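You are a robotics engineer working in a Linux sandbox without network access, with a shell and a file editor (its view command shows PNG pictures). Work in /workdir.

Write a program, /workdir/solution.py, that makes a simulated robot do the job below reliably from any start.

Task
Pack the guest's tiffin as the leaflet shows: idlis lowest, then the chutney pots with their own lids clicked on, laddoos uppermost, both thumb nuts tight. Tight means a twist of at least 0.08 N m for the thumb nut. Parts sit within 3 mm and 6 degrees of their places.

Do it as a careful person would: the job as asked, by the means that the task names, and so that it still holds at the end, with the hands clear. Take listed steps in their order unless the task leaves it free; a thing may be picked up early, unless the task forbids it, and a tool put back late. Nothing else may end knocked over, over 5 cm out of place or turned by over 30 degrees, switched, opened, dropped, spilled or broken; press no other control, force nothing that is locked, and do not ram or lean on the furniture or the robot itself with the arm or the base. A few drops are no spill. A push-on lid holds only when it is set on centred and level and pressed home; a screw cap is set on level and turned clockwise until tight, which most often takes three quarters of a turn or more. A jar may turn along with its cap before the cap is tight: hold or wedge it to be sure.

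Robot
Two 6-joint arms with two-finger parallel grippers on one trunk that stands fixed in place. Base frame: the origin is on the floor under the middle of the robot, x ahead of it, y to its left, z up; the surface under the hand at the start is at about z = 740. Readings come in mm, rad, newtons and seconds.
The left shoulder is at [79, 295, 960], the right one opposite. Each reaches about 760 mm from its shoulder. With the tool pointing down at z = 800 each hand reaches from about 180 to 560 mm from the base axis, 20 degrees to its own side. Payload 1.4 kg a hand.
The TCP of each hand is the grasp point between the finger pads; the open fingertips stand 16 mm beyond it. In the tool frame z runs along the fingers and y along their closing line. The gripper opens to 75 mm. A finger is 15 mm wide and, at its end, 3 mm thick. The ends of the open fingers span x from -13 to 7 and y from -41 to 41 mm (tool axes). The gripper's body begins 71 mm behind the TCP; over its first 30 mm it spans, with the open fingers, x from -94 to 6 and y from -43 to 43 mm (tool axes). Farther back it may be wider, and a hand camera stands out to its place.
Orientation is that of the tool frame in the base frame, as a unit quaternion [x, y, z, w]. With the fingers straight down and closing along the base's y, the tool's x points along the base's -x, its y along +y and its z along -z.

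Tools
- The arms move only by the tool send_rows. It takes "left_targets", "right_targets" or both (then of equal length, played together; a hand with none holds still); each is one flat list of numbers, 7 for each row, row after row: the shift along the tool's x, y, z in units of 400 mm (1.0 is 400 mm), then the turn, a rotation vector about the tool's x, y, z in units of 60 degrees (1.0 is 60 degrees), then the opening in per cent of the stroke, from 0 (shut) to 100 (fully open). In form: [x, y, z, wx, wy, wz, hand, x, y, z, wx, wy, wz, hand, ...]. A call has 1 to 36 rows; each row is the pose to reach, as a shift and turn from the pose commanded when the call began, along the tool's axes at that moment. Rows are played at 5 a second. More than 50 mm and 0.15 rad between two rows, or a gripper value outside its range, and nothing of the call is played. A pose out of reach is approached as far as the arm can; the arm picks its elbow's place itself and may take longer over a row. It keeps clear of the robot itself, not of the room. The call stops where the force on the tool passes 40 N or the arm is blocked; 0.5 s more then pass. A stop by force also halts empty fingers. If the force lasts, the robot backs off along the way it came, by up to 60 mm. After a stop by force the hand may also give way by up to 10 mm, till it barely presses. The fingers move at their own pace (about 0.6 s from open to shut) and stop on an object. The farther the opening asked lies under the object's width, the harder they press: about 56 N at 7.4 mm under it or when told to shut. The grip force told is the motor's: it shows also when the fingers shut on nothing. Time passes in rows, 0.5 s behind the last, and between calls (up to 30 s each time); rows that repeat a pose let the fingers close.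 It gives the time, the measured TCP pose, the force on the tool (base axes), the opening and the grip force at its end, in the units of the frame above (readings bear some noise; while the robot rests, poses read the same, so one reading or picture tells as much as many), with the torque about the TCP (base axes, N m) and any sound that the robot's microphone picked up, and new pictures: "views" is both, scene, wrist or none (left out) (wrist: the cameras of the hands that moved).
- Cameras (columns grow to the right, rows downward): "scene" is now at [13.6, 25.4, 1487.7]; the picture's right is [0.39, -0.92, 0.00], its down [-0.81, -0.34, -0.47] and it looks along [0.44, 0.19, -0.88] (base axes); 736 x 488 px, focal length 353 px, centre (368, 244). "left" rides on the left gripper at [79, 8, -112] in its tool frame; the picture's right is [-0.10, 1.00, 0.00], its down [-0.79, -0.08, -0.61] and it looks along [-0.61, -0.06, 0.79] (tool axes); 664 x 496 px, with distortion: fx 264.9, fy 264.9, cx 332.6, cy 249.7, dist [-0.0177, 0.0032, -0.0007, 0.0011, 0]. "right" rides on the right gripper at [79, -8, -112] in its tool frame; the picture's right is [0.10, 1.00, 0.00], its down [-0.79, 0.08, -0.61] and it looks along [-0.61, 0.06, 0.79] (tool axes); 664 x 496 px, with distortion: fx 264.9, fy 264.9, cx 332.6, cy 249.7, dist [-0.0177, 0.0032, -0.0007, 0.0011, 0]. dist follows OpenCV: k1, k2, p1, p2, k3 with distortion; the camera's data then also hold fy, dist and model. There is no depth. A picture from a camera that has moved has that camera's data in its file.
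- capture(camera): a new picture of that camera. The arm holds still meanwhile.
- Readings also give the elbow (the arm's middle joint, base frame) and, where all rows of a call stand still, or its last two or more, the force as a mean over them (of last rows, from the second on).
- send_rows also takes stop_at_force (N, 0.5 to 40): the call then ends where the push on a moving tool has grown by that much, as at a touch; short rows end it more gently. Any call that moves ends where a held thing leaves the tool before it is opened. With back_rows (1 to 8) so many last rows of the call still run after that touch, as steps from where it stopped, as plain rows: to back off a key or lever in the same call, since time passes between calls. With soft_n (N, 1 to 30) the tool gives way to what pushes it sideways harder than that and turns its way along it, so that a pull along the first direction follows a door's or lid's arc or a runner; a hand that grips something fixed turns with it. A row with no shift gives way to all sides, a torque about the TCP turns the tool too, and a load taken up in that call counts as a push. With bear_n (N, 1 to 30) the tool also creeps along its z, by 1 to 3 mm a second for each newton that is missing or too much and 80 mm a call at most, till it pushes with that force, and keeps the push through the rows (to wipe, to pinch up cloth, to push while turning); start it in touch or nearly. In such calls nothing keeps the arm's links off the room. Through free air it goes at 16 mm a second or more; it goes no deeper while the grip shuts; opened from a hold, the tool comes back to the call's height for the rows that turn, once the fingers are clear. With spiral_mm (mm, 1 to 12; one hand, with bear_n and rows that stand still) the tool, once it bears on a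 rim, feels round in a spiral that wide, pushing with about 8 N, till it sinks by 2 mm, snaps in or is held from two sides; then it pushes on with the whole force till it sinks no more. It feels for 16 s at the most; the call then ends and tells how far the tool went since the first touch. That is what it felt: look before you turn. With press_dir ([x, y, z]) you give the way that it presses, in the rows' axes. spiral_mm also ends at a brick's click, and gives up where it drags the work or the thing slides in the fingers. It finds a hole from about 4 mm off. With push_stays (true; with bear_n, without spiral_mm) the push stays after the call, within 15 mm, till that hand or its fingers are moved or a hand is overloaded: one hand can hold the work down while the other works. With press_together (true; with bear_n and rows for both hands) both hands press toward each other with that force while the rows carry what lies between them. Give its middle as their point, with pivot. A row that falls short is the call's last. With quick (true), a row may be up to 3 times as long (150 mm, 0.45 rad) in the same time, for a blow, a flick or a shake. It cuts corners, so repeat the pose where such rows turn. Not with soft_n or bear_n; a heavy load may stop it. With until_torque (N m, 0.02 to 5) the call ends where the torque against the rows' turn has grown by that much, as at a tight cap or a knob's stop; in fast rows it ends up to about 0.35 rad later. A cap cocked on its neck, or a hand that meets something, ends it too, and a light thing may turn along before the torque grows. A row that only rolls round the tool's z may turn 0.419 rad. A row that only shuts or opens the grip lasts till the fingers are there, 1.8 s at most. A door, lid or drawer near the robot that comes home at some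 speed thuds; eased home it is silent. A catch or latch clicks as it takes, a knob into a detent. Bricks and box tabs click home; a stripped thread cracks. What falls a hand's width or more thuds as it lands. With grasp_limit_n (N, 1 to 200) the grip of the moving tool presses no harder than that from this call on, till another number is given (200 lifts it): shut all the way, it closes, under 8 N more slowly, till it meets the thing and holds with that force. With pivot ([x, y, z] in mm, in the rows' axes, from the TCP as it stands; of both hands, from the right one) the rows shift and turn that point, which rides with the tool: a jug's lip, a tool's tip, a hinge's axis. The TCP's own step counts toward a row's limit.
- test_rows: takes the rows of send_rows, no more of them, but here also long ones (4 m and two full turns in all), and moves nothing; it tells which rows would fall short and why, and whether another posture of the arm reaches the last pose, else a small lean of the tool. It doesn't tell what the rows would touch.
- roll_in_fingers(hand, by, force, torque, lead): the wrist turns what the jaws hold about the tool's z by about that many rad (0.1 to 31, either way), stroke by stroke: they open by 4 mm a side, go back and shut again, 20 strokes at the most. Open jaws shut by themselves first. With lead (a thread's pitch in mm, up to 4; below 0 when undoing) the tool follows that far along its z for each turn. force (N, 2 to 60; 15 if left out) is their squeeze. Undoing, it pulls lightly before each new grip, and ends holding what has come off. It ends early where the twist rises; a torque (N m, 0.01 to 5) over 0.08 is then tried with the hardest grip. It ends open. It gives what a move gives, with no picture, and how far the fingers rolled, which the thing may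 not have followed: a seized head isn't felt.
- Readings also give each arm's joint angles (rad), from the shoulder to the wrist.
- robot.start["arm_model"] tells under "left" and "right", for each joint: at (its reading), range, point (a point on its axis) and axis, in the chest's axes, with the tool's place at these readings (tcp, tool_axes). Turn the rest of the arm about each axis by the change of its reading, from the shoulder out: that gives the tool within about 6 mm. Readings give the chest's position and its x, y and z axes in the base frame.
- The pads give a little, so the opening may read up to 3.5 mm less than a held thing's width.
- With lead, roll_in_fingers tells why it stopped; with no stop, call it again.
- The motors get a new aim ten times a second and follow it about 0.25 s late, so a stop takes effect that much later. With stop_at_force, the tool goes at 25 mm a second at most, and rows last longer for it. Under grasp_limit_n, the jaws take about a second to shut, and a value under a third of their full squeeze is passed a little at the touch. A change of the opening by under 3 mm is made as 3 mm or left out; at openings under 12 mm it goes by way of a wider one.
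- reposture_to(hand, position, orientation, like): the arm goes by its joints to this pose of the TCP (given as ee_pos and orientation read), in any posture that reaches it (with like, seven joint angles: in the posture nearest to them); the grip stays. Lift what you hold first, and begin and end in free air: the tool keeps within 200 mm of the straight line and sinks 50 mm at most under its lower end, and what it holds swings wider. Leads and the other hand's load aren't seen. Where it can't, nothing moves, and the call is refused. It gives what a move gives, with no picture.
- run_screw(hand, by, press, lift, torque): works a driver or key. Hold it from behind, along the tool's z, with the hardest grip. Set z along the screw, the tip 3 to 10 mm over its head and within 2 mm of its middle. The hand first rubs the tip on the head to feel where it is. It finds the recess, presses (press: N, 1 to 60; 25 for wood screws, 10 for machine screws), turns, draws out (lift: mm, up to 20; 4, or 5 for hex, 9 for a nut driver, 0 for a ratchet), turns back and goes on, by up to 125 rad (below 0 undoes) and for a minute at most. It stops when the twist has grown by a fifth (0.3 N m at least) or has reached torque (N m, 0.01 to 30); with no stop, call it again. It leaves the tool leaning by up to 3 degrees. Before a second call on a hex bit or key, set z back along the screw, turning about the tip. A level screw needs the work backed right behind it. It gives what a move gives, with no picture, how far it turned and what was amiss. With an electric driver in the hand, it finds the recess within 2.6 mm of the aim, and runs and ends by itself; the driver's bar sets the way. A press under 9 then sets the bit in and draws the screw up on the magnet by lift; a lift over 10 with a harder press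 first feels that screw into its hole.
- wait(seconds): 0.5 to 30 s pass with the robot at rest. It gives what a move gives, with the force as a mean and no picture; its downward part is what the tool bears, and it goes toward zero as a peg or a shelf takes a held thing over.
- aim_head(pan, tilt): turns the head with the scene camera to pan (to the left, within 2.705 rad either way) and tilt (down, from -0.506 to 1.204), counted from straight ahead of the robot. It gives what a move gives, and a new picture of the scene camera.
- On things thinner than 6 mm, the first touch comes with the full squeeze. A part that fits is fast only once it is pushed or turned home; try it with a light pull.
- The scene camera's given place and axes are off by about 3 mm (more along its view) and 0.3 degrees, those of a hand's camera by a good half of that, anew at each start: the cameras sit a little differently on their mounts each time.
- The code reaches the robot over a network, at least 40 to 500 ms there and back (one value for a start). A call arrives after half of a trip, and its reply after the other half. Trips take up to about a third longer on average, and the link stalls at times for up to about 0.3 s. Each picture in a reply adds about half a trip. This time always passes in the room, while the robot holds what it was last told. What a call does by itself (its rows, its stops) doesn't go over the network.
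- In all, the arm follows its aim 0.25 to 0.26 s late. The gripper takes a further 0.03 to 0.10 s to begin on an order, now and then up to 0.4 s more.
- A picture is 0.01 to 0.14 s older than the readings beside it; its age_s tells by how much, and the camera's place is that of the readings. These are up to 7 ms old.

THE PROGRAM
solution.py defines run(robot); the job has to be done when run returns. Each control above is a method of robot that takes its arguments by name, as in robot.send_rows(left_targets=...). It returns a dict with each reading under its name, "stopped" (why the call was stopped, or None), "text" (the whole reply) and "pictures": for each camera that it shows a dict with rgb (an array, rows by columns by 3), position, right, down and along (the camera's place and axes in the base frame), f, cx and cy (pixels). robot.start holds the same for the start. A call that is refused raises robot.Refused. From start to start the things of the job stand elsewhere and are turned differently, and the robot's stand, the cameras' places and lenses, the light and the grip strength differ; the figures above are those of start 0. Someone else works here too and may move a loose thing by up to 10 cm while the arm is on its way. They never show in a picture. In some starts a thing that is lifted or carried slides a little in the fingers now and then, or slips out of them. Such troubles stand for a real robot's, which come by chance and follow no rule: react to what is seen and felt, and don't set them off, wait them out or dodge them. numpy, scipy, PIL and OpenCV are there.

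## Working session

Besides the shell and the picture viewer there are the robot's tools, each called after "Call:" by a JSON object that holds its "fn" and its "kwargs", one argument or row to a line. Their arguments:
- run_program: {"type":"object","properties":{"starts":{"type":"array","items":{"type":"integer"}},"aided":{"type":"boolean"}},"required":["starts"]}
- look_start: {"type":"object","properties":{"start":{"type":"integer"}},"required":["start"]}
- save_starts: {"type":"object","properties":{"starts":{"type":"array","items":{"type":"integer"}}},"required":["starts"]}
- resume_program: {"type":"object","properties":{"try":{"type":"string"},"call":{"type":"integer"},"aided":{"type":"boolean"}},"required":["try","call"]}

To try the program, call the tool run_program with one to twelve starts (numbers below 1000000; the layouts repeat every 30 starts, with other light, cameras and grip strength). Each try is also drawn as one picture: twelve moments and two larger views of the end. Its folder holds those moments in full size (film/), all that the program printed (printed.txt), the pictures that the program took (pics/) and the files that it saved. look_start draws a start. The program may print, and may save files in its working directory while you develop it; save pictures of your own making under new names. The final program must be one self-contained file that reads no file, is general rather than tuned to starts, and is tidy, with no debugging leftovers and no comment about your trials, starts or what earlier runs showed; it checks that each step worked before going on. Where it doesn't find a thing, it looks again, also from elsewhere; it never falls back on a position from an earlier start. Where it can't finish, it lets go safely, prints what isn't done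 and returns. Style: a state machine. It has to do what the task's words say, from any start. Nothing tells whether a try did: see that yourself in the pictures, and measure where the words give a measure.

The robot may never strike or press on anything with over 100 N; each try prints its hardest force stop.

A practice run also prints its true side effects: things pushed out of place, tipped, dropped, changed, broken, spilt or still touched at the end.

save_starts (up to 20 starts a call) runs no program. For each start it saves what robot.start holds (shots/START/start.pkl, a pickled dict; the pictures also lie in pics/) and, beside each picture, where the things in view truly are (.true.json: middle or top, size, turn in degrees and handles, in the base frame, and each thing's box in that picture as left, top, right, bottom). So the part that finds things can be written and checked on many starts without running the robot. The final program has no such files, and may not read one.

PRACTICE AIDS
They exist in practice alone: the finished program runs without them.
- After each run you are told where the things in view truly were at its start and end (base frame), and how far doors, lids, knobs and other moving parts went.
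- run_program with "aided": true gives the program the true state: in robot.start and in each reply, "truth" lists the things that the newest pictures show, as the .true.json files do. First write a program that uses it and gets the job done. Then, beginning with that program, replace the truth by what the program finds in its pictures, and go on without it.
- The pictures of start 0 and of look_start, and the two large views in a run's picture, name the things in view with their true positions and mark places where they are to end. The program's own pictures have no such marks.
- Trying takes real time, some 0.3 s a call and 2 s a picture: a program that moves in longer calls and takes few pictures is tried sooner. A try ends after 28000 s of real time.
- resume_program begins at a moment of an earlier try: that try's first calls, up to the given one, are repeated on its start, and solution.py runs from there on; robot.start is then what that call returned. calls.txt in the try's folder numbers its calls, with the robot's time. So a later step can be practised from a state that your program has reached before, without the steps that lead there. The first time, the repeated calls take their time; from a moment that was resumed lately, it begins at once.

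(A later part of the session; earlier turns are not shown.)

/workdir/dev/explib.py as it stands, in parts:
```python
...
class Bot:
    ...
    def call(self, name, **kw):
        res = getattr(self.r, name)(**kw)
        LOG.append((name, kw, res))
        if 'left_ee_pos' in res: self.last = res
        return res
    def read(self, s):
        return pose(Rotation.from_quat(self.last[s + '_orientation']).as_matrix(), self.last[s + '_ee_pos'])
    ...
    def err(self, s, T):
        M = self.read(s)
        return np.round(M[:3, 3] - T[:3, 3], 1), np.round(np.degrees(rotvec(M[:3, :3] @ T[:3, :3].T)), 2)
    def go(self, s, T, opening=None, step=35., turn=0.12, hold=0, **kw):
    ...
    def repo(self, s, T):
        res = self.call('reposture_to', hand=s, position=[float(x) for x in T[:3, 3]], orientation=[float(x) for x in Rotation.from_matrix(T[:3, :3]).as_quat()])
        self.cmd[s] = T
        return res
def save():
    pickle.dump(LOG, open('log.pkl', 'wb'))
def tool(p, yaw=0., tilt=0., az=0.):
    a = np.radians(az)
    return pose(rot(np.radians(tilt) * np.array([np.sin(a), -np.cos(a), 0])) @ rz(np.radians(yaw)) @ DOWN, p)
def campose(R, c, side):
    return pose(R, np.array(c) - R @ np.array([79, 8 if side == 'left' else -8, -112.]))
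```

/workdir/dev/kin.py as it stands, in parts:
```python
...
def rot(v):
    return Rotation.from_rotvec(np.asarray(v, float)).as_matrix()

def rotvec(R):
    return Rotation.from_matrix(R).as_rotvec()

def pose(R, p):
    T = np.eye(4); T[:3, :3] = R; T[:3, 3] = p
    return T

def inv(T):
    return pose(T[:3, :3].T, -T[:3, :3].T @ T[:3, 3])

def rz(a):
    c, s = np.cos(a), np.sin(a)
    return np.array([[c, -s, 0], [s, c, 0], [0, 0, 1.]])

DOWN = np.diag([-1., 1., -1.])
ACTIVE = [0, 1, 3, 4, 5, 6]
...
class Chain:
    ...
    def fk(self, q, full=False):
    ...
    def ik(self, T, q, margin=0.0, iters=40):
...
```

Call:
{"fn": "run_program", "kwargs": {
  "starts": [0,3,13],
  "aided": true
}}

```text
start 0: the program ran to its end; ended at 112 s after 38 calls; force stops 0; side effects: none; picture: runs/006_start0/film.png
truly, at the start (base frame, mm): tiffin frame middle [457.0, 213.0, 823.0], turned -178.0 degrees; tiffin tin middle [296.0, 358.0, 763.0], turned -86.0 degrees; tiffin tin middle [390.0, 548.0, 763.0], turned 75.0 degrees; tiffin tin middle [445.0, 365.0, 763.0], turned -90.0 degrees; tiffin lid middle [611.0, 510.0, 752.0], turned 160.0 degrees; tiffin handle middle [317.0, 153.0, 761.0], turned -98.0 degrees; small idli middle [516.0, -49.0, 754.0], turned -89.0 degrees; small idli middle [518.0, -129.0, 754.0], turned -89.0 degrees; small idli middle [520.0, -209.0, 754.0], turned -89.0 degrees; laddoo middle [440.0, -33.0, 759.0], turned -89.0 degrees; laddoo middle [441.0, -98.0, 759.0], turned -89.0 degrees; laddoo middle [443.0, -163.0, 759.0], turned -89.0 degrees; laddoo middle [445.0, -228.0, 759.0], turned -89.0 degrees; green chutney pot middle [292.0, -209.0, 754.0], turned 111.0 degrees; red chutney pot middle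 [284.0, -137.0, 754.0], turned -10.0 degrees; thumb nut middle [356.0, -89.0, 746.0], turned 149.0 degrees
truly, at the end (base frame, mm): tiffin frame middle [457.0, 213.0, 823.0], turned -178.0 degrees; tiffin tin middle [296.0, 358.0, 763.0], turned -86.0 degrees; tiffin tin middle [390.0, 548.0, 763.0], turned 75.0 degrees; tiffin tin middle [445.0, 365.0, 763.0], turned -90.0 degrees; tiffin lid middle [611.0, 510.0, 752.0], turned 160.0 degrees; tiffin handle middle [317.0, 153.0, 761.0], turned -98.0 degrees; small idli middle [516.0, -49.0, 754.0], turned -89.0 degrees; small idli middle [518.0, -129.0, 754.0], turned -89.0 degrees; small idli middle [520.0, -209.0, 754.0], turned -89.0 degrees; laddoo middle [440.0, -33.0, 759.0], turned -89.0 degrees; laddoo middle [441.0, -98.0, 759.0], turned -89.0 degrees; laddoo middle [443.0, -163.0, 759.0], turned -89.0 degrees; laddoo middle [445.0, -228.0, 759.0], turned -89.0 degrees; green chutney pot middle [292.0, -209.0, 754.0], turned 111.0 degrees; red chutney pot middle [284.0, -137.0, 754.0], turned -10.0 degrees; thumb nut middle [356.0, -89.0, 746.0], turned 149.0 degrees
[ 474.71428571 -129.85714286  756.85714286]
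right None (array([0.1, 1.2, 1.5]), array([0.23, 0.19, 0.04])) 2.0 False
left None (array([ 0.1, -1.6,  0.3]), array([-0.02,  0.42,  0.11])) 75.2 False

start 3: the program ran to its end; ended at 111 s after 38 calls; force stops 0; side effects: none; picture: runs/006_start3/film.png
truly, at the start (base frame, mm): tiffin frame middle [435.0, 156.0, 823.0], turned -81.0 degrees; tiffin tin middle [345.0, 352.0, 763.0], turned -79.0 degrees; tiffin tin middle [306.0, 572.0, 763.0], turned 40.0 degrees; tiffin tin middle [518.0, 402.0, 763.0], turned 0.0 degrees; tiffin lid middle [619.0, 566.0, 752.0], turned 96.0 degrees; tiffin handle middle [269.0, 218.0, 761.0], turned -2.0 degrees; small idli middle [550.0, -59.0, 754.0], turned -100.0 degrees; small idli middle [536.0, -137.0, 754.0], turned -100.0 degrees; small idli middle [521.0, -216.0, 754.0], turned -100.0 degrees; laddoo middle [478.0, -27.0, 759.0], turned -100.0 degrees; laddoo middle [467.0, -91.0, 759.0], turned -100.0 degrees; laddoo middle [455.0, -155.0, 759.0], turned -100.0 degrees; laddoo middle [443.0, -219.0, 759.0], turned -100.0 degrees; green chutney pot middle [262.0, -243.0, 754.0], turned 68.0 degrees; red chutney pot middle [302.0, -160.0, 754.0], turned 97.0 degrees; thumb nut middle [279.0, -25.0, 746.0], turned 30.0 degrees
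truly, at the end (base frame, mm): tiffin frame middle [435.0, 156.0, 823.0], turned -81.0 degrees; tiffin tin middle [345.0, 352.0, 763.0], turned -79.0 degrees; tiffin tin middle [306.0, 572.0, 763.0], turned 40.0 degrees; tiffin tin middle [518.0, 402.0, 763.0], turned 0.0 degrees; tiffin lid middle [619.0, 566.0, 752.0], turned 96.0 degrees; tiffin handle middle [269.0, 218.0, 761.0], turned -2.0 degrees; small idli middle [550.0, -59.0, 754.0], turned -100.0 degrees; small idli middle [536.0, -137.0, 754.0], turned -100.0 degrees; small idli middle [521.0, -216.0, 754.0], turned -100.0 degrees; laddoo middle [478.0, -27.0, 759.0], turned -100.0 degrees; laddoo middle [467.0, -91.0, 759.0], turned -100.0 degrees; laddoo middle [455.0, -155.0, 759.0], turned -100.0 degrees; laddoo middle [443.0, -219.0, 759.0], turned -100.0 degrees; green chutney pot middle [262.0, -243.0, 754.0], turned 68.0 degrees; red chutney pot middle [302.0, -160.0, 754.0], turned 97.0 degrees; thumb nut middle [279.0, -25.0, 746.0], turned 30.0 degrees
[ 492.85714286 -129.14285714  756.85714286]
right None (array([-1.1, -0.9, -2.3]), array([0.23, 0.77, 0.04])) 1.9 False
left None (array([-1.4, -1.4, -0.3]), array([-0.13,  0.77,  0.09])) 73.9 False

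start 13: the program ran to its end; ended at 111 s after 38 calls; force stops 0; side effects: none; picture: runs/006_start13/film.png
truly, at the start (base frame, mm): tiffin frame middle [398.0, 170.0, 823.0], turned -91.0 degrees; tiffin tin middle [290.0, 390.0, 763.0], turned -101.0 degrees; tiffin tin middle [302.0, 612.0, 763.0], turned 130.0 degrees; tiffin tin middle [478.0, 376.0, 763.0], turned -92.0 degrees; tiffin lid middle [576.0, 582.0, 752.0], turned 1.0 degrees; tiffin handle middle [230.0, 191.0, 761.0], turned -103.0 degrees; small idli middle [505.0, -78.0, 754.0], turned -100.0 degrees; small idli middle [490.0, -157.0, 754.0], turned -100.0 degrees; small idli middle [476.0, -235.0, 754.0], turned -100.0 degrees; laddoo middle [433.0, -47.0, 759.0], turned -100.0 degrees; laddoo middle [421.0, -111.0, 759.0], turned -100.0 degrees; laddoo middle [410.0, -175.0, 759.0], turned -100.0 degrees; laddoo middle [399.0, -239.0, 759.0], turned -100.0 degrees; green chutney pot middle [546.0, 236.0, 754.0], turned 66.0 degrees; red chutney pot middle [542.0, 68.0, 754.0], turned -39.0 degrees; thumb nut middle [242.0, -100.0, 746.0], turned 17.0 degrees
truly, at the end (base frame, mm): tiffin frame middle [398.0, 170.0, 823.0], turned -91.0 degrees; tiffin tin middle [290.0, 390.0, 763.0], turned -101.0 degrees; tiffin tin middle [302.0, 612.0, 763.0], turned 130.0 degrees; tiffin tin middle [478.0, 376.0, 763.0], turned -92.0 degrees; tiffin handle middle [230.0, 191.0, 761.0], turned -103.0 degrees; small idli middle [505.0, -78.0, 754.0], turned -100.0 degrees; small idli middle [490.0, -157.0, 754.0], turned -100.0 degrees; small idli middle [476.0, -235.0, 754.0], turned -100.0 degrees; laddoo middle [433.0, -47.0, 759.0], turned -100.0 degrees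; laddoo middle [421.0, -111.0, 759.0], turned -100.0 degrees; laddoo middle [410.0, -175.0, 759.0], turned -100.0 degrees; laddoo middle [399.0, -239.0, 759.0], turned -100.0 degrees; green chutney pot middle [546.0, 236.0, 754.0], turned 66.0 degrees; red chutney pot middle [542.0, 68.0, 754.0], turned -39.0 degrees; thumb nut middle [242.0, -100.0, 746.0], turned 17.0 degrees; thumb nut middle [423.0, 38.0, 746.0], turned 24.0 degrees
[ 447.71428571 -148.85714286  756.85714286]
right None (array([-2.1,  1.8, -2.4]), array([0.09, 0.77, 0.13])) 1.8 False
left None (array([ 0.5,  0.5, -1.2]), array([-0.32,  0.3 , -0.17])) 75.9 False
```

```bash
cd /workdir; cat > dev/pnp.py <<'E'
import sys,pickle; sys.path.insert(0,'/workdir/dev')
from kin import *
from scipy.optimize import least_squares
np.set_printoptions(precision=2,suppress=True,linewidth=170)
def Kd(c): return np.array([[c['f'],0,c['cx']],[0,c.get('fy',c['f']),c['cy']],[0,0,1.]]), np.array(c.get('dist',np.zeros(5)),float)
def camT(c): return pose(Rotation.from_matrix(np.c_[c['right'],c['down'],c['along']]).as_matrix(),c['position'])
def proj(c,T,P):
    K,d=Kd(c); Q=(np.atleast_2d(P)-T[:3,3])@T[:3,:3]
    return cv2.projectPoints(Q.astype(float),np.zeros(3),np.zeros(3),K,d)[0][:,0]
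def readT(r,s): return pose(Rotation.from_quat(r[s+'_orientation']).as_matrix(),r[s+'_ee_pos'])
if __name__=='__main__':
    L=pickle.load(open(sys.argv[1]+'/log.pkl','rb'))
    r=L[3][2]; print(type(r['truth'])); print(str(r['truth'])[:1200]); 
    for n,kw,r in L[:6]:
        for s,c in r.get('pictures',{}).items():
            if s!='scene':
                X=inv(readT(r,s))@camT(c); print(s,X[:3,3],np.degrees(rotvec(X[:3,:3])),c['age_s'])
E
python3 dev/pnp.py runs/006_start0
```

```text
<class 'list'>
[{'name': 'tiffin frame', 'centre': [457.0, 213.0, 823.0], 'size': [150.0, 110.0, 166.0], 'yaw': -178.0, 'tilt': 0, 'foot_top_z': [740.0, 905.0]}, {'name': 'tiffin tin', 'centre': [296.0, 358.0, 763.0], 'size': [147.0, 105.0, 46.0], 'yaw': -86.0, 'tilt': 0, 'foot_top_z': [740.0, 786.0]}, {'name': 'tiffin tin', 'centre': [390.0, 548.0, 763.0], 'size': [147.0, 105.0, 46.0], 'yaw': 75.0, 'tilt': 0, 'foot_top_z': [740.0, 786.0]}, {'name': 'tiffin tin', 'centre': [445.0, 365.0, 763.0], 'size': [147.0, 105.0, 46.0], 'yaw': -90.0, 'tilt': 0, 'foot_top_z': [740.0, 786.0]}, {'name': 'tiffin lid', 'centre': [611.0, 510.0, 752.0], 'size': [147.0, 105.0, 25.0], 'yaw': 160.0, 'tilt': 0, 'foot_top_z': [740.0, 765.0]}, {'name': 'tiffin handle', 'centre': [317.0, 153.0, 761.0], 'size': [150.0, 22.0, 43.0], 'yaw': -98.0, 'tilt': 0, 'foot_top_z': [740.0, 783.0]}, {'name': 'small idli', 'centre': [516.0, -49.0, 754.0], 'size': [40.0, 40.0, 20.0], 'yaw': -89.0, 'tilt': 0, 'foot_top_z': [744.0, 764.0]}, {'name': 'small idli', 'centre': [518.0, -129.0, 754.0], 'size': [40.0, 40.0, 20.0], 'yaw': -89.0, 'tilt': 0, 'foot_top_z': [744.0, 764.0]}, {'name': 'small idli', 'centre': [520.0, -209.0, 754.0], 'siz
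right [  78.8    -7.63 -112.35] [-30.59 -27.64  81.17] 0.026
left [  78.22    8.17 -111.44] [-28.38 -31.27  91.9 ] 0.055
right [  78.5    -7.29 -112.61] [-30.42 -27.64  81.17] 0.023
right [  78.49   -7.91 -112.59] [-30.48 -27.65  81.24] 0.045
right [  78.69   -7.3  -112.32] [-30.45 -27.77  81.22] 0.046
right [  79.03   -7.72 -112.31] [-30.54 -27.78  81.07] 0.037
```

```bash
cd /workdir; cat > dev/cal1.py <<'E'
from pnp import *
import itertools
def blobs(rgb):
    im=cv2.GaussianBlur(rgb,(0,0),1.0).astype(np.float32)
    r,g,b=im[...,0],im[...,1],im[...,2]
    out=[]
    green=(g>r*1.35)&(g>b*1.15)&(g>20)
    n,lab,st,_=cv2.connectedComponentsWithStats(green.astype(np.uint8))
    if n<2: return out
    big=np.isin(lab,[i for i in range(1,n) if st[i,4]>400])
    inv_=(~big).astype(np.uint8)
    n,lab,st,cen=cv2.connectedComponentsWithStats(inv_,connectivity=4)
    for i in range(1,n):
        x,y,w,h,a=st[i]
        if a<80 or a>5000 or x==0 or y==0 or x+w>=rgb.shape[1] or y+h>=rgb.shape[0]: continue
        m=lab==i
        col=np.median(im[m],0)
        if col[0]>col[2]*2:
            mm=m&(r>0.55*col[0]); ys,xs=np.nonzero(mm); out.append(('laddoo',xs.mean(),ys.mean()))
        elif col.min()>70: 
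            mm=m&(b>0.5*col[2]); ys,xs=np.nonzero(mm); out.append(('small idli',xs.mean(),ys.mean()))
    return out
def solve(run):
    L=pickle.load(open(run+'/log.pkl','rb'))
    tr=[t for t in L[0][2]['truth'] if t['name'] in('laddoo','small idli')]
    P=np.array([t['centre'] for t in tr],float); P[:,2]+=[2 if t['name']=='laddoo' else 1 for t in tr]
    res=[]
    for n,kw,r in L[1:]:
        for s,c in r.get('pictures',{}).items():
            if s=='scene': continue
            B=blobs(c['rgb']); T0=camT(c)
            if len(B)<5: continue
            uv=proj(c,T0,P); bu=np.array([b[1:] for b in B])
            best=None
            for i in range(len(P)):
                if tr[i]['name']!=B[0][0]: continue
                sh=bu[0]-uv[i]
                D=np.linalg.norm(bu[:,None]-uv[None]-sh,axis=2)+1e3*np.array([[b[0]!=t['name'] for t in tr] for b in B])
                sc=D.min(1).sum()+0.05*np.linalg.norm(sh)
                if best is None or sc<best[0]: best=(sc,D.argmin(1))
            idx=best[1]
            f=lambda x:(proj(c,pose(rot(x[:3])@T0[:3,:3],T0[:3,3]+x[3:]),P[idx])-bu).ravel()
            o=least_squares(f,np.zeros(6)); x=o.x
            T=pose(rot(x[:3])@T0[:3,:3],T0[:3,3]+x[3:])
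            M=readT(r,s); Tt=T@inv(T0)@M
            res.append(dict(side=s,q=np.array(r[s+'_joint angles'])[ACTIVE],M=M,T=Tt,rms=np.sqrt(np.mean(o.fun**2)),P=P[idx],uv=bu,c={k:v for k,v in c.items() if k!='rgb'},r={k:v for k,v in r.items() if k not in('pictures','truth')}))
    return L[0][2],res
if __name__=='__main__':
    st,res=solve(sys.argv[1])
    for d in res:
        M,T=d['M'],d['T']
        print(d['side'][0],len(d['P']),'%.2f'%d['rms'],d['q'],'dp',np.round(T[:3,3]-M[:3,3],0),'w',np.round(np.degrees(rotvec(T[:3,:3]@M[:3,:3].T)),1),'wtool',np.round(np.degrees(rotvec(M[:3,:3].T@T[:3,:3])),1))
E
cd dev; python3 cal1.py ../runs/006_start0
```

```text
r 6 0.10 [ 0.47 -0.31  2.29  0.59  1.62  0.03] dp [ -3.  -6. -14.] w [-2.   1.4  1.5] wtool [ 0.2  2.1 -2. ]
r 7 0.20 [0.34 0.01 2.17 0.49 1.54 0.67] dp [ -4.  -3. -11.] w [-1.3  1.5  1.6] wtool [ 1.1  1.5 -1.7]
r 6 0.20 [0.35 0.81 1.01 1.31 1.58 1.2 ] dp [ 0. -5. -2.] w [-0.7  2.1  1. ] wtool [ 2.   0.8 -1. ]
r 5 0.20 [0.27 0.34 2.   0.48 1.53 1.81] dp [-3. -3. -9.] w [-1.1  1.   1.6] wtool [ 1.2 -0.6 -1.7]
r 7 0.14 [ 0.36 -0.21  2.27  0.58  1.56  1.46] dp [ -2.  -4. -13.] w [-1.5  1.6  1.2] wtool [ 2.   0.1 -1.4]
r 6 0.14 [0.25 0.05 2.   0.7  1.52 1.51] dp [-4. -1. -9.] w [-1.1  1.7  1.5] wtool [ 2.   0.1 -1.5]
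r 6 0.11 [ 0.45  0.86  0.87  1.39  1.57 -0.3 ] dp [ 1. -8. -1.] w [-0.4  2.7  1.3] wtool [-1.5  2.3 -1.2]
r 6 0.19 [0.29 0.45 1.61 0.97 1.55 1.52] dp [-3. -2. -5.] w [-0.6  1.6  1.5] wtool [ 1.7  0.1 -1.5]
r 6 0.12 [ 0.38 -0.04  2.06  0.64  1.57 -0.04] dp [ -4.  -5. -10.] w [-1.5  1.7  1.5] wtool [-0.1  2.1 -1.7]
r 6 0.20 [ 0.6   0.05  1.88  0.98  1.62 -1.74] dp [ 2. -8. -8.] w [-1.7  2.6  1.4] wtool [-2.9 -0.9 -1.5]
r 5 0.16 [ 0.59  0.25  1.91  0.56  1.65 -0.35] dp [-2. -8. -9.] w [-2.2  1.6  1.8] wtool [-0.7  2.3 -2.2]
r 6 0.20 [0.28 0.81 0.96 1.36 1.57 1.14] dp [-3. -2. -2.] w [-0.4  1.4  1.3] wtool [ 1.3  0.6 -1.3]
r 7 0.22 [0.3  0.45 1.51 0.88 1.55 0.42] dp [-3. -5. -5.] w [-0.9  2.3  1.2] wtool [ 0.8  2.3 -1.2]
r 5 0.11 [ 0.55  0.04  1.84  1.    1.61 -0.89] dp [-1. -7. -7.] w [-1.6  2.3  1.6] wtool [-2.3  1.6 -1.7]
r 6 0.20 [0.36 0.09 2.05 0.53 1.55 0.54] dp [-3. -4. -9.] w [-1.4  1.7  1.6] wtool [ 1.   1.8 -1.7]
r 5 0.15 [0.27 0.56 1.38 1.06 1.55 1.44] dp [-4. -2. -4.] w [-0.6  1.7  1.5] wtool [ 1.8  0.4 -1.4]
r 7 0.15 [ 0.26 -0.26  2.42  0.4   1.5   1.68] dp [ -2.  -1. -13.] w [-1.5  1.6  1.2] wtool [ 2.  -0.4 -1.4]
r 6 0.24 [0.37 0.33 1.63 1.06 1.57 1.93] dp [-1. -5. -6.] w [-1.   2.3  1.1] wtool [ 2.4 -0.8 -1.1]
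r 7 0.16 [0.24 0.08 1.91 0.85 1.53 1.31] dp [-3. -1. -8.] w [-0.7  2.   1.4] wtool [ 2.1  0.8 -1.3]
r 7 0.20 [0.35 0.44 1.49 1.1  1.56 1.86] dp [-2. -5. -6.] w [-0.9  1.9  1. ] wtool [ 2.  -0.7 -1. ]
r 6 0.17 [0.26 0.22 1.78 0.93 1.54 1.47] dp [-4. -1. -7.] w [-0.9  2.   1.4] wtool [ 2.1  0.2 -1.4]
l 6 0.17 [ 0.89  0.34  1.47  0.91  1.61 -0.21] dp [  0.   7. -13.] w [ 3.5 -1.4  0.4] wtool [-2.7  2.4  1. ]
l 6 0.16 [0.69 0.46 1.41 0.89 1.53 1.68] dp [  0.   5. -11.] w [3.8 0.4 0.3] wtool [-2.4 -2.8  0.6]
l 6 0.16 [0.64 0.43 1.2  1.15 1.51 0.4 ] dp [ -3.   4. -11.] w [ 3.3 -0.4  0.2] wtool [-3.2  0.4  0.7]
l 6 0.16 [0.69 0.3  1.64 0.8  1.52 0.61] dp [ -1.   5. -11.] w [ 3.7 -0.7  0.5] wtool [-3.7 -0.3  0.7]
l 6 0.11 [0.81 0.   1.9  0.67 1.57 0.62] dp [ -1.   6. -16.] w [ 3.6 -1.1  0.5] wtool [-3.6 -0.2  1.3]
l 5 0.15 [ 0.81  0.42  1.28  1.09  1.57 -0.92] dp [ -2.   4. -11.] w [ 3.4 -0.8  0.3] wtool [-0.2  3.5  0.7]
l 6 0.15 [ 0.81  0.14  1.66  0.88  1.58 -1.19] dp [ -3.   4. -15.] w [ 3.1 -0.8  0.2] wtool [0.6 3.  1.1]
l 6 0.15 [ 0.85  0.56  1.03  1.24  1.58 -1.32] dp [ -2.   7. -12.] w [ 3.  -0.5  0.3] wtool [1.2 2.8 0.5]
l 6 0.11 [ 0.81  0.48  1.15  1.25  1.58 -1.42] dp [ -4.   5. -13.] w [ 2.9 -0.6  0. ] wtool [1.3 2.6 0.6]
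l 5 0.17 [ 0.82  0.51  1.14  1.28  1.57 -1.23] dp [ -2.   6. -11.] w [ 3.1 -0.6  0.3] wtool [0.9 3.  0.2]
l 6 0.18 [0.59 0.13 1.66 0.87 1.46 0.61] dp [ -4.   3. -11.] w [ 3.3 -0.1  0.4] wtool [-3.2 -0.   0.8]
l 6 0.13 [ 0.88  0.53  1.09  1.23  1.59 -1.19] dp [ -1.   7. -12.] w [ 2.9 -0.7  0.2] wtool [0.8 2.8 0.5]
```

```bash
cd /workdir/dev; cat > cal2.py <<'E'
from cal1 import *
def grav(ch,q):
    T,pts,axes=ch.fk(q,True)
    # rough point masses: upper arm, forearm, wrist, gripper
    coms=[(pts[1]+pts[2])/2,(pts[2]+pts[3])/2,pts[4],T[:3,3]+T[:3,:3]@np.array([-35,0,-100.])]
    ms=[1.4,1.0,0.8,0.8]; first=[1,2,3,5]
    tau=np.zeros(6)
    for c,m,f in zip(coms,ms,first):
        for j in range(f+1): tau[j]+=axes[j]@np.cross((c-pts[j])/1000,[0,0,-9.81*m])
    return tau
for run in sys.argv[1:]:
  st,res=solve(run)
  for side in ['right','left']:
    ch=Chain(st,side); D=[d for d in res if d['side']==side and d['rms']<0.5]
    X0=[inv(d['M'])@camT(d['c']) for d in D]
    X=pose(Rotation.from_matrix([x[:3,:3] for x in X0]).mean().as_matrix(),np.mean([x[:3,3] for x in X0],0))
    print(run,side,len(D),'fk vs read',np.std([ch.fk(d['q'])[:3,3]-d['M'][:3,3] for d in D],0),np.mean([ch.fk(d['q'])[:3,3]-d['M'][:3,3] for d in D],0))
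    G=[grav(ch,d['q']) for d in D]
    for mode in ['off','off+cam','off+cam+sag']:
        def model(x,d,g):
            q=d['q']+np.radians(x[:6])
            if 'sag' in mode: q=q+np.radians(x[12:18])*g
            T=ch.fk(q)@inv(ch.fk(d['q']))@d['M']
            if 'cam' in mode: T=T@pose(rot(np.radians(x[6:9])),np.zeros(3))@pose(np.eye(3),x[9:12])
            return T
        def f(x):
            return np.concatenate([(proj(d['c'],model(x,d,g)@X,d['P'])-d['uv']).ravel() for d,g in zip(D,G)]+[x[:6]/10,x[6:9]/0.5,x[9:12]/4,x[12:]/2])
        o=least_squares(f,np.zeros(18)); x=o.x
        dp=np.array([model(x,d,g)[:3,3]-d['T'][:3,3] for d,g in zip(D,G)])
        dw=np.array([np.degrees(rotvec(model(x,d,g)[:3,:3]@d['T'][:3,:3].T)) for d,g in zip(D,G)])
        print('  ',mode,'rms %.2f'%np.sqrt(np.mean(o.fun[:-18]**2)),x[:6],x[6:12] if 'cam' in mode else '',x[12:] if 'sag' in mode else '',dp.std(0),dw.std(0))
E
python3 cal2.py ../runs/006_start*
```

```text
../runs/006_start0 right 21 fk vs read [0.26 0.27 0.27] [-0.19 -0.02  0.14]
   off rms 2.43 [-0.78  0.05  1.75 -0.56 -0.61 -1.51]   [1.2  2.08 2.74] [0.21 0.37 0.18]
   off+cam rms 1.44 [-0.88 -3.63  4.35 -1.08 -0.33 -2.52] [ 1.06  0.62  0.11 -0.15  6.76 11.96]  [3.36 2.65 2.26] [0.65 0.98 0.42]
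   off+cam+sag rms 0.89 [-0.89  0.8  -0.49  1.53 -0.34 -2.41] [-0.13 -0.28  0.05  1.09  2.36  8.07] [ 0.   -0.12  0.09  0.48 -4.5  -0.37] [1.5  0.93 0.9 ] [0.2  0.53 0.21]
../runs/006_start0 left 12 fk vs read [0.29 0.25 0.35] [ 0.03 -0.13  0.11]
   off rms 0.94 [-0.91  0.95 -0.28  1.8   0.89 -1.19]   [1.51 1.31 1.91] [0.33 0.31 0.12]
   off+cam rms 0.90 [-0.91  0.67 -0.07  1.77  0.88 -1.17] [-0.04  0.12 -0.01 -1.32 -0.03  2.78]  [1.07 1.62 1.9 ] [0.35 0.33 0.13]
   off+cam+sag rms 0.75 [-1.04  2.82 -2.95  3.19  0.72 -1.26] [ 0.   -0.54 -0.01  0.36  0.41  4.55] [ 0.   -0.09  0.04  0.71 -2.3  -0.61] [1.65 1.33 1.86] [0.26 0.32 0.14]
../runs/006_start13 right 21 fk vs read [0.23 0.26 0.27] [-0.09  0.24 -0.05]
   off rms 1.73 [-0.02 -0.15  1.29 -0.08  0.93 -3.  ]   [0.97 1.58 2.24] [0.39 0.28 0.14]
   off+cam rms 1.33 [ 0.14 -2.44  2.94 -0.47  1.21 -3.23] [ 0.89  0.86 -0.04 -3.12  4.54  7.74]  [3.22 2.43 1.16] [0.57 0.83 0.37]
   off+cam+sag rms 0.77 [ 0.04 -0.13  0.29  2.04  1.09 -3.2 ] [-0.05 -0.03 -0.04 -1.26  1.14 11.63] [-0.   -0.05 -0.2   1.29 -2.72 -0.11] [1.93 0.83 1.22] [0.27 0.6  0.16]
../runs/006_start13 left 12 fk vs read [0.19 0.26 0.39] [0.03 0.26 0.12]
   off rms 0.81 [-0.85 -0.41 -0.21  0.57 -1.49  2.1 ]   [1.58 1.37 1.85] [0.22 0.24 0.11]
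   off+cam rms 0.61 [-0.32 -0.38  0.53 -0.32 -0.75  2.31] [ 0.33 -0.52  0.    3.02  0.14 -4.15]  [2.74 0.88 1.79] [0.12 0.51 0.16]
   off+cam+sag rms 0.55 [-0.24 -3.02  1.62 -1.6  -0.62  2.37] [ 0.2  -0.09  0.01  1.69 -0.76 -0.38] [0.   0.14 0.07 0.65 1.44 0.09] [1.83 0.52 1.74] [0.09 0.35 0.09]
../runs/006_start3 right 19 fk vs read [0.22 0.23 0.26] [-0.27 -0.08  0.03]
   off rms 2.33 [-0.33 -0.34  1.63 -1.04 -0.65 -3.13]   [1.42 1.42 1.73] [0.34 0.24 0.17]
   off+cam rms 1.03 [-0.28 -1.74  2.39 -0.67 -0.23 -4.08] [ 0.42  0.77 -0.09 -2.3   6.05  5.88]  [2.34 2.49 1.18] [0.63 0.61 0.36]
   off+cam+sag rms 0.86 [-0.32 -0.39 -1.33  0.47 -0.27 -4.1 ] [-0.04 -0.01 -0.09 -0.74  4.31  6.55] [-0.   -0.03  0.33  0.33 -2.66 -0.04] [1.04 1.4  0.99] [0.28 0.31 0.22]
../runs/006_start3 left 11 fk vs read [0.26 0.1  0.34] [-0.07  0.05 -0.03]
   off rms 1.39 [-1.8   1.98 -1.14  2.19 -0.32 -3.19]   [2.17 2.55 2.38] [0.24 0.41 0.14]
   off+cam rms 0.69 [-1.04  0.32  0.8   1.2   0.87 -2.94] [-0.08  0.67  0.02 -1.13 -3.02 -0.25]  [1.72 1.57 1.64] [0.45 0.33 0.19]
   off+cam+sag rms 0.61 [-1.07  0.38  4.39  0.42  0.83 -2.96] [-0.15  0.45  0.03 -1.26 -3.12  3.84] [-0.   -0.02 -0.69  1.79 -1.42 -0.04] [1.56 1.27 1.71] [0.38 0.28 0.18]
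```

```bash
cd /workdir/dev; sed -i 's/    for n,kw,r in L\[1:\]:/    for li,(n,kw,r) in enumerate(L):\n        if li==0: continue/; s/res.append(dict(side=s,/res.append(dict(qp=np.array(L[li-1][2][s+"_joint angles"])[ACTIVE],side=s,/' cal1.py
cat > cal3.py <<'E'
from cal1 import *
def grav(ch,q):
    T,pts,axes=ch.fk(q,True)
    coms=[(pts[1]+pts[2])/2,(pts[2]+pts[3])/2,pts[4],T[:3,3]+T[:3,:3]@np.array([-35,0,-100.])]
    ms=[1.4,1.0,0.8,0.8]; first=[1,2,3,5]
    tau=np.zeros(6)
    for c,m,f in zip(coms,ms,first):
        for j in range(f+1): tau[j]+=axes[j]@np.cross((c-pts[j])/1000,[0,0,-9.81*m])
    return tau
for run in sys.argv[1:]:
  st,res=solve(run)
  for side in ['right']:
    ch=Chain(st,side); D=[d for d in res if d['side']==side and d['rms']<0.5]
    X0=[inv(d['M'])@camT(d['c']) for d in D]
    X=pose(Rotation.from_matrix([x[:3,:3] for x in X0]).mean().as_matrix(),np.mean([x[:3,3] for x in X0],0))
    G=[grav(ch,d['q']) for d in D]
    for mode in ['cam+f','cam+back','cam+back+sag','cam+back+sag+f','cam+back+sag+base','cam+back+sag+link']:
        def model(x,d,g):
            q=d['q']+np.radians(x[:6])
            if 'sag' in mode: q=q+np.radians(x[12:18])*g
            if 'back' in mode: q=q-np.radians(x[18:24])*np.sign(d['q']-d['qp'])
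            if 'link' in mode: q=q+x[25:31]/100*(d['q']-ch.q0)
            T=ch.fk(q)@inv(ch.fk(d['q']))@d['M']
            if 'base' in mode: T=pose(rot(np.radians(x[25:28])/3),x[28:31]*2)@T
            return T@pose(rot(np.radians(x[6:9])),x[9:12])
        def cam(x,d):
            c=dict(d['c'])
            if '+f' in mode: c['f']*=1+x[24]/100; c['fy']*=1+x[24]/100
            return c
        def f(x):
            return np.concatenate([(proj(cam(x,d),model(x,d,g)@X,d['P'])-d['uv']).ravel() for d,g in zip(D,G)]+[x[:6]/5,x[6:9]/0.2,x[9:12]/1.5,x[12:18]/.5,x[18:]/1])
        o=least_squares(f,np.zeros(31)); x=o.x
        print('  ',mode,'rms %.2f'%np.sqrt(np.mean(o.fun[:-31]**2)),x[:6],x[6:12],x[12:18] if 'sag' in mode else '',x[18:24] if 'back' in mode else '',x[24:] if mode[-1] in 'fek' else '')
E
python3 cal3.py ../runs/006_start*
```

```text
   cam+f rms 1.47 [-0.83 -3.09  4.03 -1.07 -0.28 -2.33] [ 0.69  0.79 -0.04  2.13  4.95  6.5 ]   [1.75 0.   0.   0.   0.   0.   0.  ]
   cam+back rms 1.17 [-1.07 -2.08  3.6  -1.23 -0.61 -2.44] [ 0.74  0.37 -0.07  0.4   5.25  5.55]  [ 0.13  0.1  -0.   -0.11 -0.07 -0.02] [0. 0. 0. 0. 0. 0. 0.]
   cam+back+sag rms 0.63 [-0.88  1.71 -0.64  1.11 -0.42 -2.27] [-0.08 -0.02 -0.03  1.03  2.12  2.79] [-0.   -0.16  0.18 -0.25 -1.33 -0.02] [ 0.11 -0.    0.02  0.   -0.08 -0.07] 
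   cam+back+sag+f rms 0.62 [-0.88  1.43 -0.54  1.12 -0.42 -2.28] [-0.07  0.09 -0.03  1.89  2.04  2.36] [ 0.   -0.15  0.17 -0.11 -1.31 -0.02] [ 0.11 -0.01  0.02  0.01 -0.08 -0.07] [0.8 0.  0.  0.  0.  0.  0. ]
   cam+back+sag+base rms 0.43 [-1.23 -1.07  0.83  1.79 -0.6  -2.2 ] [-0.13 -0.11 -0.03  0.86  1.8   0.91] [-0.   -0.02  0.16 -0.19 -0.13 -0.06] [ 0.12  0.01  0.01 -0.01 -0.02 -0.05] [ 0.   -0.7   1.27  1.    1.18 -0.1  -0.53]
   cam+back+sag+link rms 0.46 [ 0.22  1.45 -1.38  1.49 -0.55 -2.52] [-0.1  -0.01 -0.03  0.44  2.14  1.64] [ 0.   -0.06  0.24 -0.58 -0.19 -0.03] [ 0.12 -0.    0.01  0.   -0.01 -0.01] [ 0.   -2.54 -1.43  0.14 -0.16  0.31  0.33]
   cam+f rms 1.35 [ 0.14 -2.07  2.7  -0.43  1.22 -3.22] [ 0.6   0.83 -0.04 -1.18  3.31  4.5 ]   [1.11 0.   0.   0.   0.   0.   0.  ]
   cam+back rms 1.04 [-0.13 -1.39  2.62 -0.82  0.88 -3.42] [ 0.62  0.46 -0.05 -2.03  3.51  3.21]  [ 0.13  0.09 -0.02 -0.12 -0.06  0.03] [0. 0. 0. 0. 0. 0. 0.]
   cam+back+sag rms 0.59 [-0.04  1.22  0.07  1.16  0.96 -3.27] [-0.02  0.08 -0.02 -1.03  1.08  3.36] [-0.   -0.11 -0.03  0.26 -0.93 -0.02] [ 0.1   0.04  0.04 -0.02 -0.06 -0.04] 
   cam+back+sag+f rms 0.57 [-0.03  0.9   0.16  1.2   0.97 -3.27] [-0.01  0.23 -0.02 -0.    0.97  2.84] [-0.   -0.1  -0.05  0.42 -0.92 -0.01] [ 0.11  0.03  0.04 -0.02 -0.06 -0.04] [0.99 0.   0.   0.   0.   0.   0.  ]
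   cam+back+sag+base rms 0.45 [ 0.01 -1.54  1.1   1.6   0.8  -2.99] [-0.05  0.   -0.02 -1.33  0.66  1.24] [-0.    0.02  0.03  0.23 -0.13 -0.03] [ 0.11  0.05  0.04 -0.02 -0.   -0.03] [-0.   -0.19  1.22  0.72  0.9  -0.37 -1.23]
   cam+back+sag+link rms 0.51 [ 0.61  0.89  0.89  0.75  0.93 -3.44] [-0.01  0.08 -0.02 -1.37  1.13  1.88] [-0.   -0.04 -0.12  0.43 -0.2  -0.01] [ 0.11  0.02  0.02 -0.01 -0.02  0.  ] [-0.   -1.47 -1.3  -0.12  0.77  0.68  0.24]
   cam+f rms 1.05 [-0.23 -1.51  2.3  -0.75 -0.18 -4.07] [ 0.16  0.68 -0.07 -0.92  4.98  3.57]   [0.66 0.   0.   0.   0.   0.   0.  ]
   cam+back rms 0.74 [-0.5  -0.95  2.06 -0.87 -0.55 -4.32] [ 0.1   0.24 -0.07 -0.82  4.79  2.79]  [ 0.12  0.07  0.01 -0.03 -0.04 -0.02] [0. 0. 0. 0. 0. 0. 0.]
   cam+back+sag rms 0.53 [-0.43  0.68 -1.77  0.37 -0.46 -4.24] [-0.13 -0.14 -0.06  0.15  3.77  2.4 ] [-0.   -0.08  0.41 -0.27 -0.85 -0.01] [ 0.11  0.    0.02  0.01 -0.06 -0.11] 
   cam+back+sag+f rms 0.51 [-0.41  0.34 -1.7   0.36 -0.43 -4.23] [-0.13 -0.01 -0.06  1.2   3.59  1.98] [-0.   -0.07  0.41 -0.13 -0.82  0.  ] [ 0.11 -0.    0.02  0.02 -0.05 -0.1 ] [0.97 0.   0.   0.   0.   0.   0.  ]
   cam+back+sag+base rms 0.45 [-0.73 -1.15 -0.6   0.75 -0.52 -4.26] [-0.22 -0.18 -0.06 -0.07  3.38  1.51] [ 0.    0.01  0.35 -0.19 -0.22 -0.04] [ 0.12  0.    0.01  0.01 -0.03 -0.07] [ 0.   -0.65  0.62  0.61  0.74 -0.19 -1.01]
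   cam+back+sag+link rms 0.47 [ 0.17  0.51 -1.07  0.03 -0.51 -4.37] [-0.14 -0.12 -0.06 -0.35  3.71  1.21] [-0.   -0.03  0.32 -0.1  -0.25 -0.  ] [ 0.12 -0.01  0.01  0.02 -0.03 -0.06] [-0.   -1.34 -0.98 -0.13  0.47  0.45  0.19]
```

```bash
cd /workdir/dev; cat > fr1.py <<'E'
from pnp import *
L=pickle.load(open(sys.argv[1]+'/log.pkl','rb'))
st=L[0][2]; ch={s:Chain(st,s) for s in('left','right')}
cmd={s:readT(st,s) for s in ch}
for i,(n,kw,r) in enumerate(L):
    if n=='reposture_to': s=kw['hand']; cmd[s]=pose(Rotation.from_quat(kw['orientation']).as_matrix(),kw['position'])
    elif n=='send_rows':
        s='left' if 'left_targets' in kw else 'right'
        row=np.array(kw[s+'_targets'][-7:]); cmd[s]=cmd[s]@pose(rot(row[3:6]*np.radians(60)),row[:3]*400)
    else: continue
    q=np.array(r[s+'_joint angles'])[ACTIVE]; qp=np.array(L[i-1][2][s+'_joint angles'])[ACTIVE]
    qc,ok=ch[s].ik(cmd[s],q)
    print(s[0],'dq',np.round(q-qp,2),'lag mrad',np.round((qc-q)*1000,0),'dp',np.round(readT(r,s)[:3,3]-cmd[s][:3,3],1),np.array(r[s+'_ft_force']))
E
python3 fr1.py ../runs/006_start3
```

```text
r dq [ 0.62 -0.24  0.09 -0.18  0.04  0.61] lag mrad [ 7. -6. -1. -5.  9.  5.] dp [-1.1 -0.9 -2.3] [-3.7 -2.5 -3.6]
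r dq [ 0.26 -0.12  0.37 -0.5  -0.01 -0.16] lag mrad [ 4.  1.  4. -7. -2. -1.] dp [ 0.4 -1.7  1.1] [1.5 1.  0.7]
r dq [ 0.1   0.8  -0.61  0.14 -0.01 -1.22] lag mrad [ 1.  3.  1.  1.  5. -5.] dp [0.4 0.9 1.1] [-2.5 -1.5 -0.9]
r dq [-0.22 -0.49  0.48 -0.21 -0.07  1.86] lag mrad [-4. -3.  0. -6.  8.  7.] dp [-1.8  1.5 -1. ] [1.9 0.3 0.6]
r dq [ 0.01  0.86 -1.3   0.9   0.03  0.54] lag mrad [ 0. 10. -7.  9. -0.  6.] dp [1.  0.2 3. ] [-3.4 -1.4  0. ]
r dq [-0.07 -0.52  1.1  -0.88 -0.04  0.62] lag mrad [-3. -7.  2. -4.  2.  5.] dp [-1.3  1.6 -2.2] [ 7.9  1.9 -1.7]
r dq [ 0.09 -0.53  0.3   0.05  0.02 -0.36] lag mrad [ 1. -5.  3.  1.  6. -3.] dp [1.3 1.2 0.1] [ 1.1 -0.4  0.7]
r dq [-0.1   0.25 -0.29  0.15 -0.03  0.07] lag mrad [-6.  8. -9.  7. -6. -0.] dp [-1.1  1.4 -0. ] [-1.1  0.2  0.1]
r dq [ 0.03  0.38 -0.39  0.27  0.03  0.01] lag mrad [ -0.  10. -14.  10.   6.  -3.] dp [-1.1  1.   0.9] [-2.8 -1.3 -0.7]
r dq [ 0.09 -0.46  0.46 -0.33  0.02 -1.57] lag mrad [  0. -11.  11. -12.  -6.  -6.] dp [ 0.7 -0.9 -0.7] [2.  0.2 0. ]
r dq [ 0.21  0.08 -0.18  0.33  0.05 -1.71] lag mrad [ 2.  0. -0.  1.  4. -8.] dp [ 0.3 -0.2 -0.6] [-0.3 -0.2  0.3]
r dq [-0.01  0.2   0.03 -0.41  0.03  1.39] lag mrad [-3.  6. -2. -0.  7.  3.] dp [-0.6  1.7  1.6] [-0.7  0.8  1.6]
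r dq [-0.3   0.62 -1.08  0.88 -0.07  1.49] lag mrad [-4.  6. -3.  4. -3.  2.] dp [0.3 1.2 1.7] [-3.9 -0.2 -1.2]
r dq [ 0.02 -0.4   0.65 -0.53 -0.03 -0.72] lag mrad [ 2. -7.  1. -4. -1. -1.] dp [-0.3 -1.1 -2.8] [ 2.3  1.3 -0.1]
r dq [ 0.23 -0.42  0.37  0.09  0.06 -1.32] lag mrad [ 2. -5.  2. -1.  3. -1.] dp [ 0.3  0.3 -1.3] [1.6 1.  1. ]
r dq [-0.18  0.06  0.21 -0.46 -0.06  1.44] lag mrad [ -4.   2.   7. -10.   6.   4.] dp [-0.9  1.9  1.6] [ 0.  -0.1  0.2]
r dq [-0.08  0.48 -0.71  0.56  0.01  0.91] lag mrad [-4.  6. -4.  3. -5.  0.] dp [-0.2  1.   1.1] [-3.7 -0.8 -1. ]
r dq [-0.01 -0.82  1.1  -0.71 -0.05  0.23] lag mrad [ -0.  -4.   6. -10.  -1.   5.] dp [-0.6  0.2 -0.6] [-1.7 -1.2 -0.2]
r dq [ 0.1   0.58 -0.83  0.7   0.06  0.26] lag mrad [ 2.  8. -6.  4.  3.  3.] dp [-0.4 -0.2  1.2] [-2.6 -1.4 -1.3]
r dq [-0.13 -0.26  0.31 -0.23 -0.04 -0.62] lag mrad [-4. -3.  2. -3. -6. -4.] dp [ 0.1  0.4 -1.4] [1.7 1.7 0.3]
r dq [ 0.1   0.37 -0.46  0.28  0.03  0.55] lag mrad [ 5.  6. -6.  7.  3.  6.] dp [ 0.4 -1.   1. ] [-2.3 -0.9  0.7]
r dq [-0.09 -0.22  0.3  -0.18 -0.02 -0.38] lag mrad [ -3. -11.  11. -13.  -5.  -7.] dp [ 0.2  0.2 -1.4] [2.4 0.  0.3]
r dq [ 0.09 -0.16  0.32 -0.37  0.01 -1.21] lag mrad [  5.  -6.   6. -10.  -2.  -4.] dp [ 0.2 -1.7 -0.7] [ 1.  -0.1  0.1]
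r dq [-0.34 -0.3  -0.12  0.47  0.01 -0.27] lag mrad [-2.  8. -4.  5. -2. -5.] dp [0.2 0.3 0.6] [-5.1  2.4 -3.9]
l dq [-0.02 -0.28  0.13 -0.17  0.06 -0.03] lag mrad [ -3.  -7.   6. -14.   3.  -7.] dp [-1.4 -1.4 -0.3] [-0.4 -0.5 -1.3]
l dq [ 0.47  0.63 -0.52 -0.16 -0.1   1.49] lag mrad [  3.  10. -12.  -2.   0.   6.] dp [-1.   3.2  1. ] [-1.4  0.2  0. ]
l dq [-0.05 -0.02 -0.22  0.24 -0.02 -1.27] lag mrad [ -0.  -2. -10.  10.   0.  -7.] dp [ 0.3 -0.6 -3.1] [-1.2  0.5 -1.4]
l dq [ 0.05 -0.13  0.44 -0.35  0.01  0.2 ] lag mrad [  4.  -9.  12. -12.   2.   6.] dp [ 1.1  1.  -0.8] [ 1.1 -2.   1.1]
l dq [ 0.12 -0.3   0.3  -0.15  0.05  0.01] lag mrad [ 4. -6. -3. -1.  7.  1.] dp [ 0.3  0.7 -2.3] [ 1.3 -1.3  0.1]
l dq [-0.01  0.43 -0.66  0.45 -0.   -1.55] lag mrad [  0.  10. -10.  11.   4.  -2.] dp [-0.1 -0.4  1.5] [-1.8  1.6 -0.9]
l dq [ 0.   -0.29  0.39 -0.22  0.01 -0.26] lag mrad [ 0. -5.  5. -6. -3. -8.] dp [-0.2  0.5 -1.6] [ 0.4 -2.3  0.9]
l dq [ 0.04  0.46 -0.71  0.42  0.01 -0.13] lag mrad [ 4.  6. -2.  3.  3. -1.] dp [1.3 0.7 2.2] [-0.4  0.   0.8]
l dq [-0.04 -0.11  0.17 -0.02 -0.   -0.1 ] lag mrad [-2. -9.  3. -6. -7. -6.] dp [-0.5  0.2 -2.9] [ 3.2 -2.8  1.7]
l dq [ 0.01  0.03 -0.02  0.03 -0.    0.19] lag mrad [5. 4. 1. 2. 0. 4.] dp [1.8 1.1 2.1] [-2.2  2.5 -1.6]
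l dq [-0.22 -0.39  0.56 -0.43 -0.11  1.84] lag mrad [ -2. -10.   4.  -7.   4.   5.] dp [-1.  -0.9 -2.3] [ 1.1 -1.   0. ]
l dq [ 0.28  0.41 -0.61  0.39  0.12 -1.81] lag mrad [ 3.  4. -2.  3.  3. -4.] dp [0.2 0.6 0.8] [ 1.2  0.1 -0.4]
l dq [-0.08 -0.18  0.21 -0.12 -0.02  1.08] lag mrad [-3. -6. -1.  0. -1.  3.] dp [-0.5 -0.8 -2.6] [ 1.7 -1.7  1.1]
l dq [-0.77 -0.56  0.69 -0.09  0.01  0.1 ] lag mrad [-2. -7.  5. -7. -3.  9.] dp [-0.2  0.4 -0.3] [ 7.  -1.9  4.2]
```

```bash
cd /workdir; cat > dev/e4.py <<'E'
def run(robot):
    b = Bot(robot)
    def mv(side, T, views='wrist', **kw):
        q, ok = b.chain[side].ik(T, b.q(side), margin=0.02)
        if not ok:
            print('no ik', T[:3,3]); return None
        res = b.go(side, T, views=views, **kw)
        print(side, res['stopped'], b.err(side, T), res['clock'], 'out of reach' in res['text'])
        return res
    try:
        # fine positioning
        b.repo('right', tool([330,-250,900]))
        for P in ([350,-200,850],[352,-198,850],[350,-200,848],[400,-150,870],[400,-150,860],[400,-150,850]):
            T = tool(P)
            b.go('right', T)
            print('target', P, b.err('right', T))
            for k in range(5):
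                M = b.read('right'); C = b.cmd['right']
                C = pose(T[:3,:3] @ M[:3,:3].T @ C[:3,:3], C[:3,3] + T[:3,3] - M[:3,3])
                b.go('right', C)
                print('   ', b.err('right', T), np.round(C[:3,3]-T[:3,3],1), b.last['clock'])
        # leaflet
        BR = np.array([686,-140,740.]); up = np.array([0.6,0,0.8]); n = np.array([-0.8,0,0.6])
        mv('right', tool([400,-200,1000],0,30), views='none')
        for dy, du in [(60,190),(160,190),(215,130),(120,130)]:
            P = BR + np.array([0,dy,0]) + up*du
            for dist in range(150,300,10):
                T = campose(tool([0,0,0],0,68,15)[:3,:3], P + n*dist, 'right')
                q, ok = b.chain['right'].ik(T, b.q('right'), margin=0.05)
                if ok and (T[:3,3]+16*T[:3,2]-BR) @ n > 35: break
            print(dist)
            mv('right', T, hold=1)
        mv('right', tool([400,-200,1020],0,40), views='none')
        mv('right', tool([330,-400,1000],0,20), views='none')
        # gripper
        mv('left', tool([380,250,1050],0,45), views='none')
        b.call('aim_head', pan=0.0, tilt=0.75)
        for roll, op in [(0,100),(90,100),(90,45),(90,0),(-90,100)]:
            R = tool([0,0,0],0,90,-60)[:3,:3]
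            R = rz(np.radians(-60)) @ rot([0,-np.pi/2,0]) @ DOWN @ rz(np.radians(roll))
            T = pose(R, np.array([330,-60,1200.]) + R @ np.array([44,0,0]))
            b.repo('left', T)
            b.go('left', T, opening=op, hold=2, views='both')
    finally:
        save()
E
cat dev/kin.py dev/explib.py dev/e4.py > solution.py
```

```text
(no output)
```

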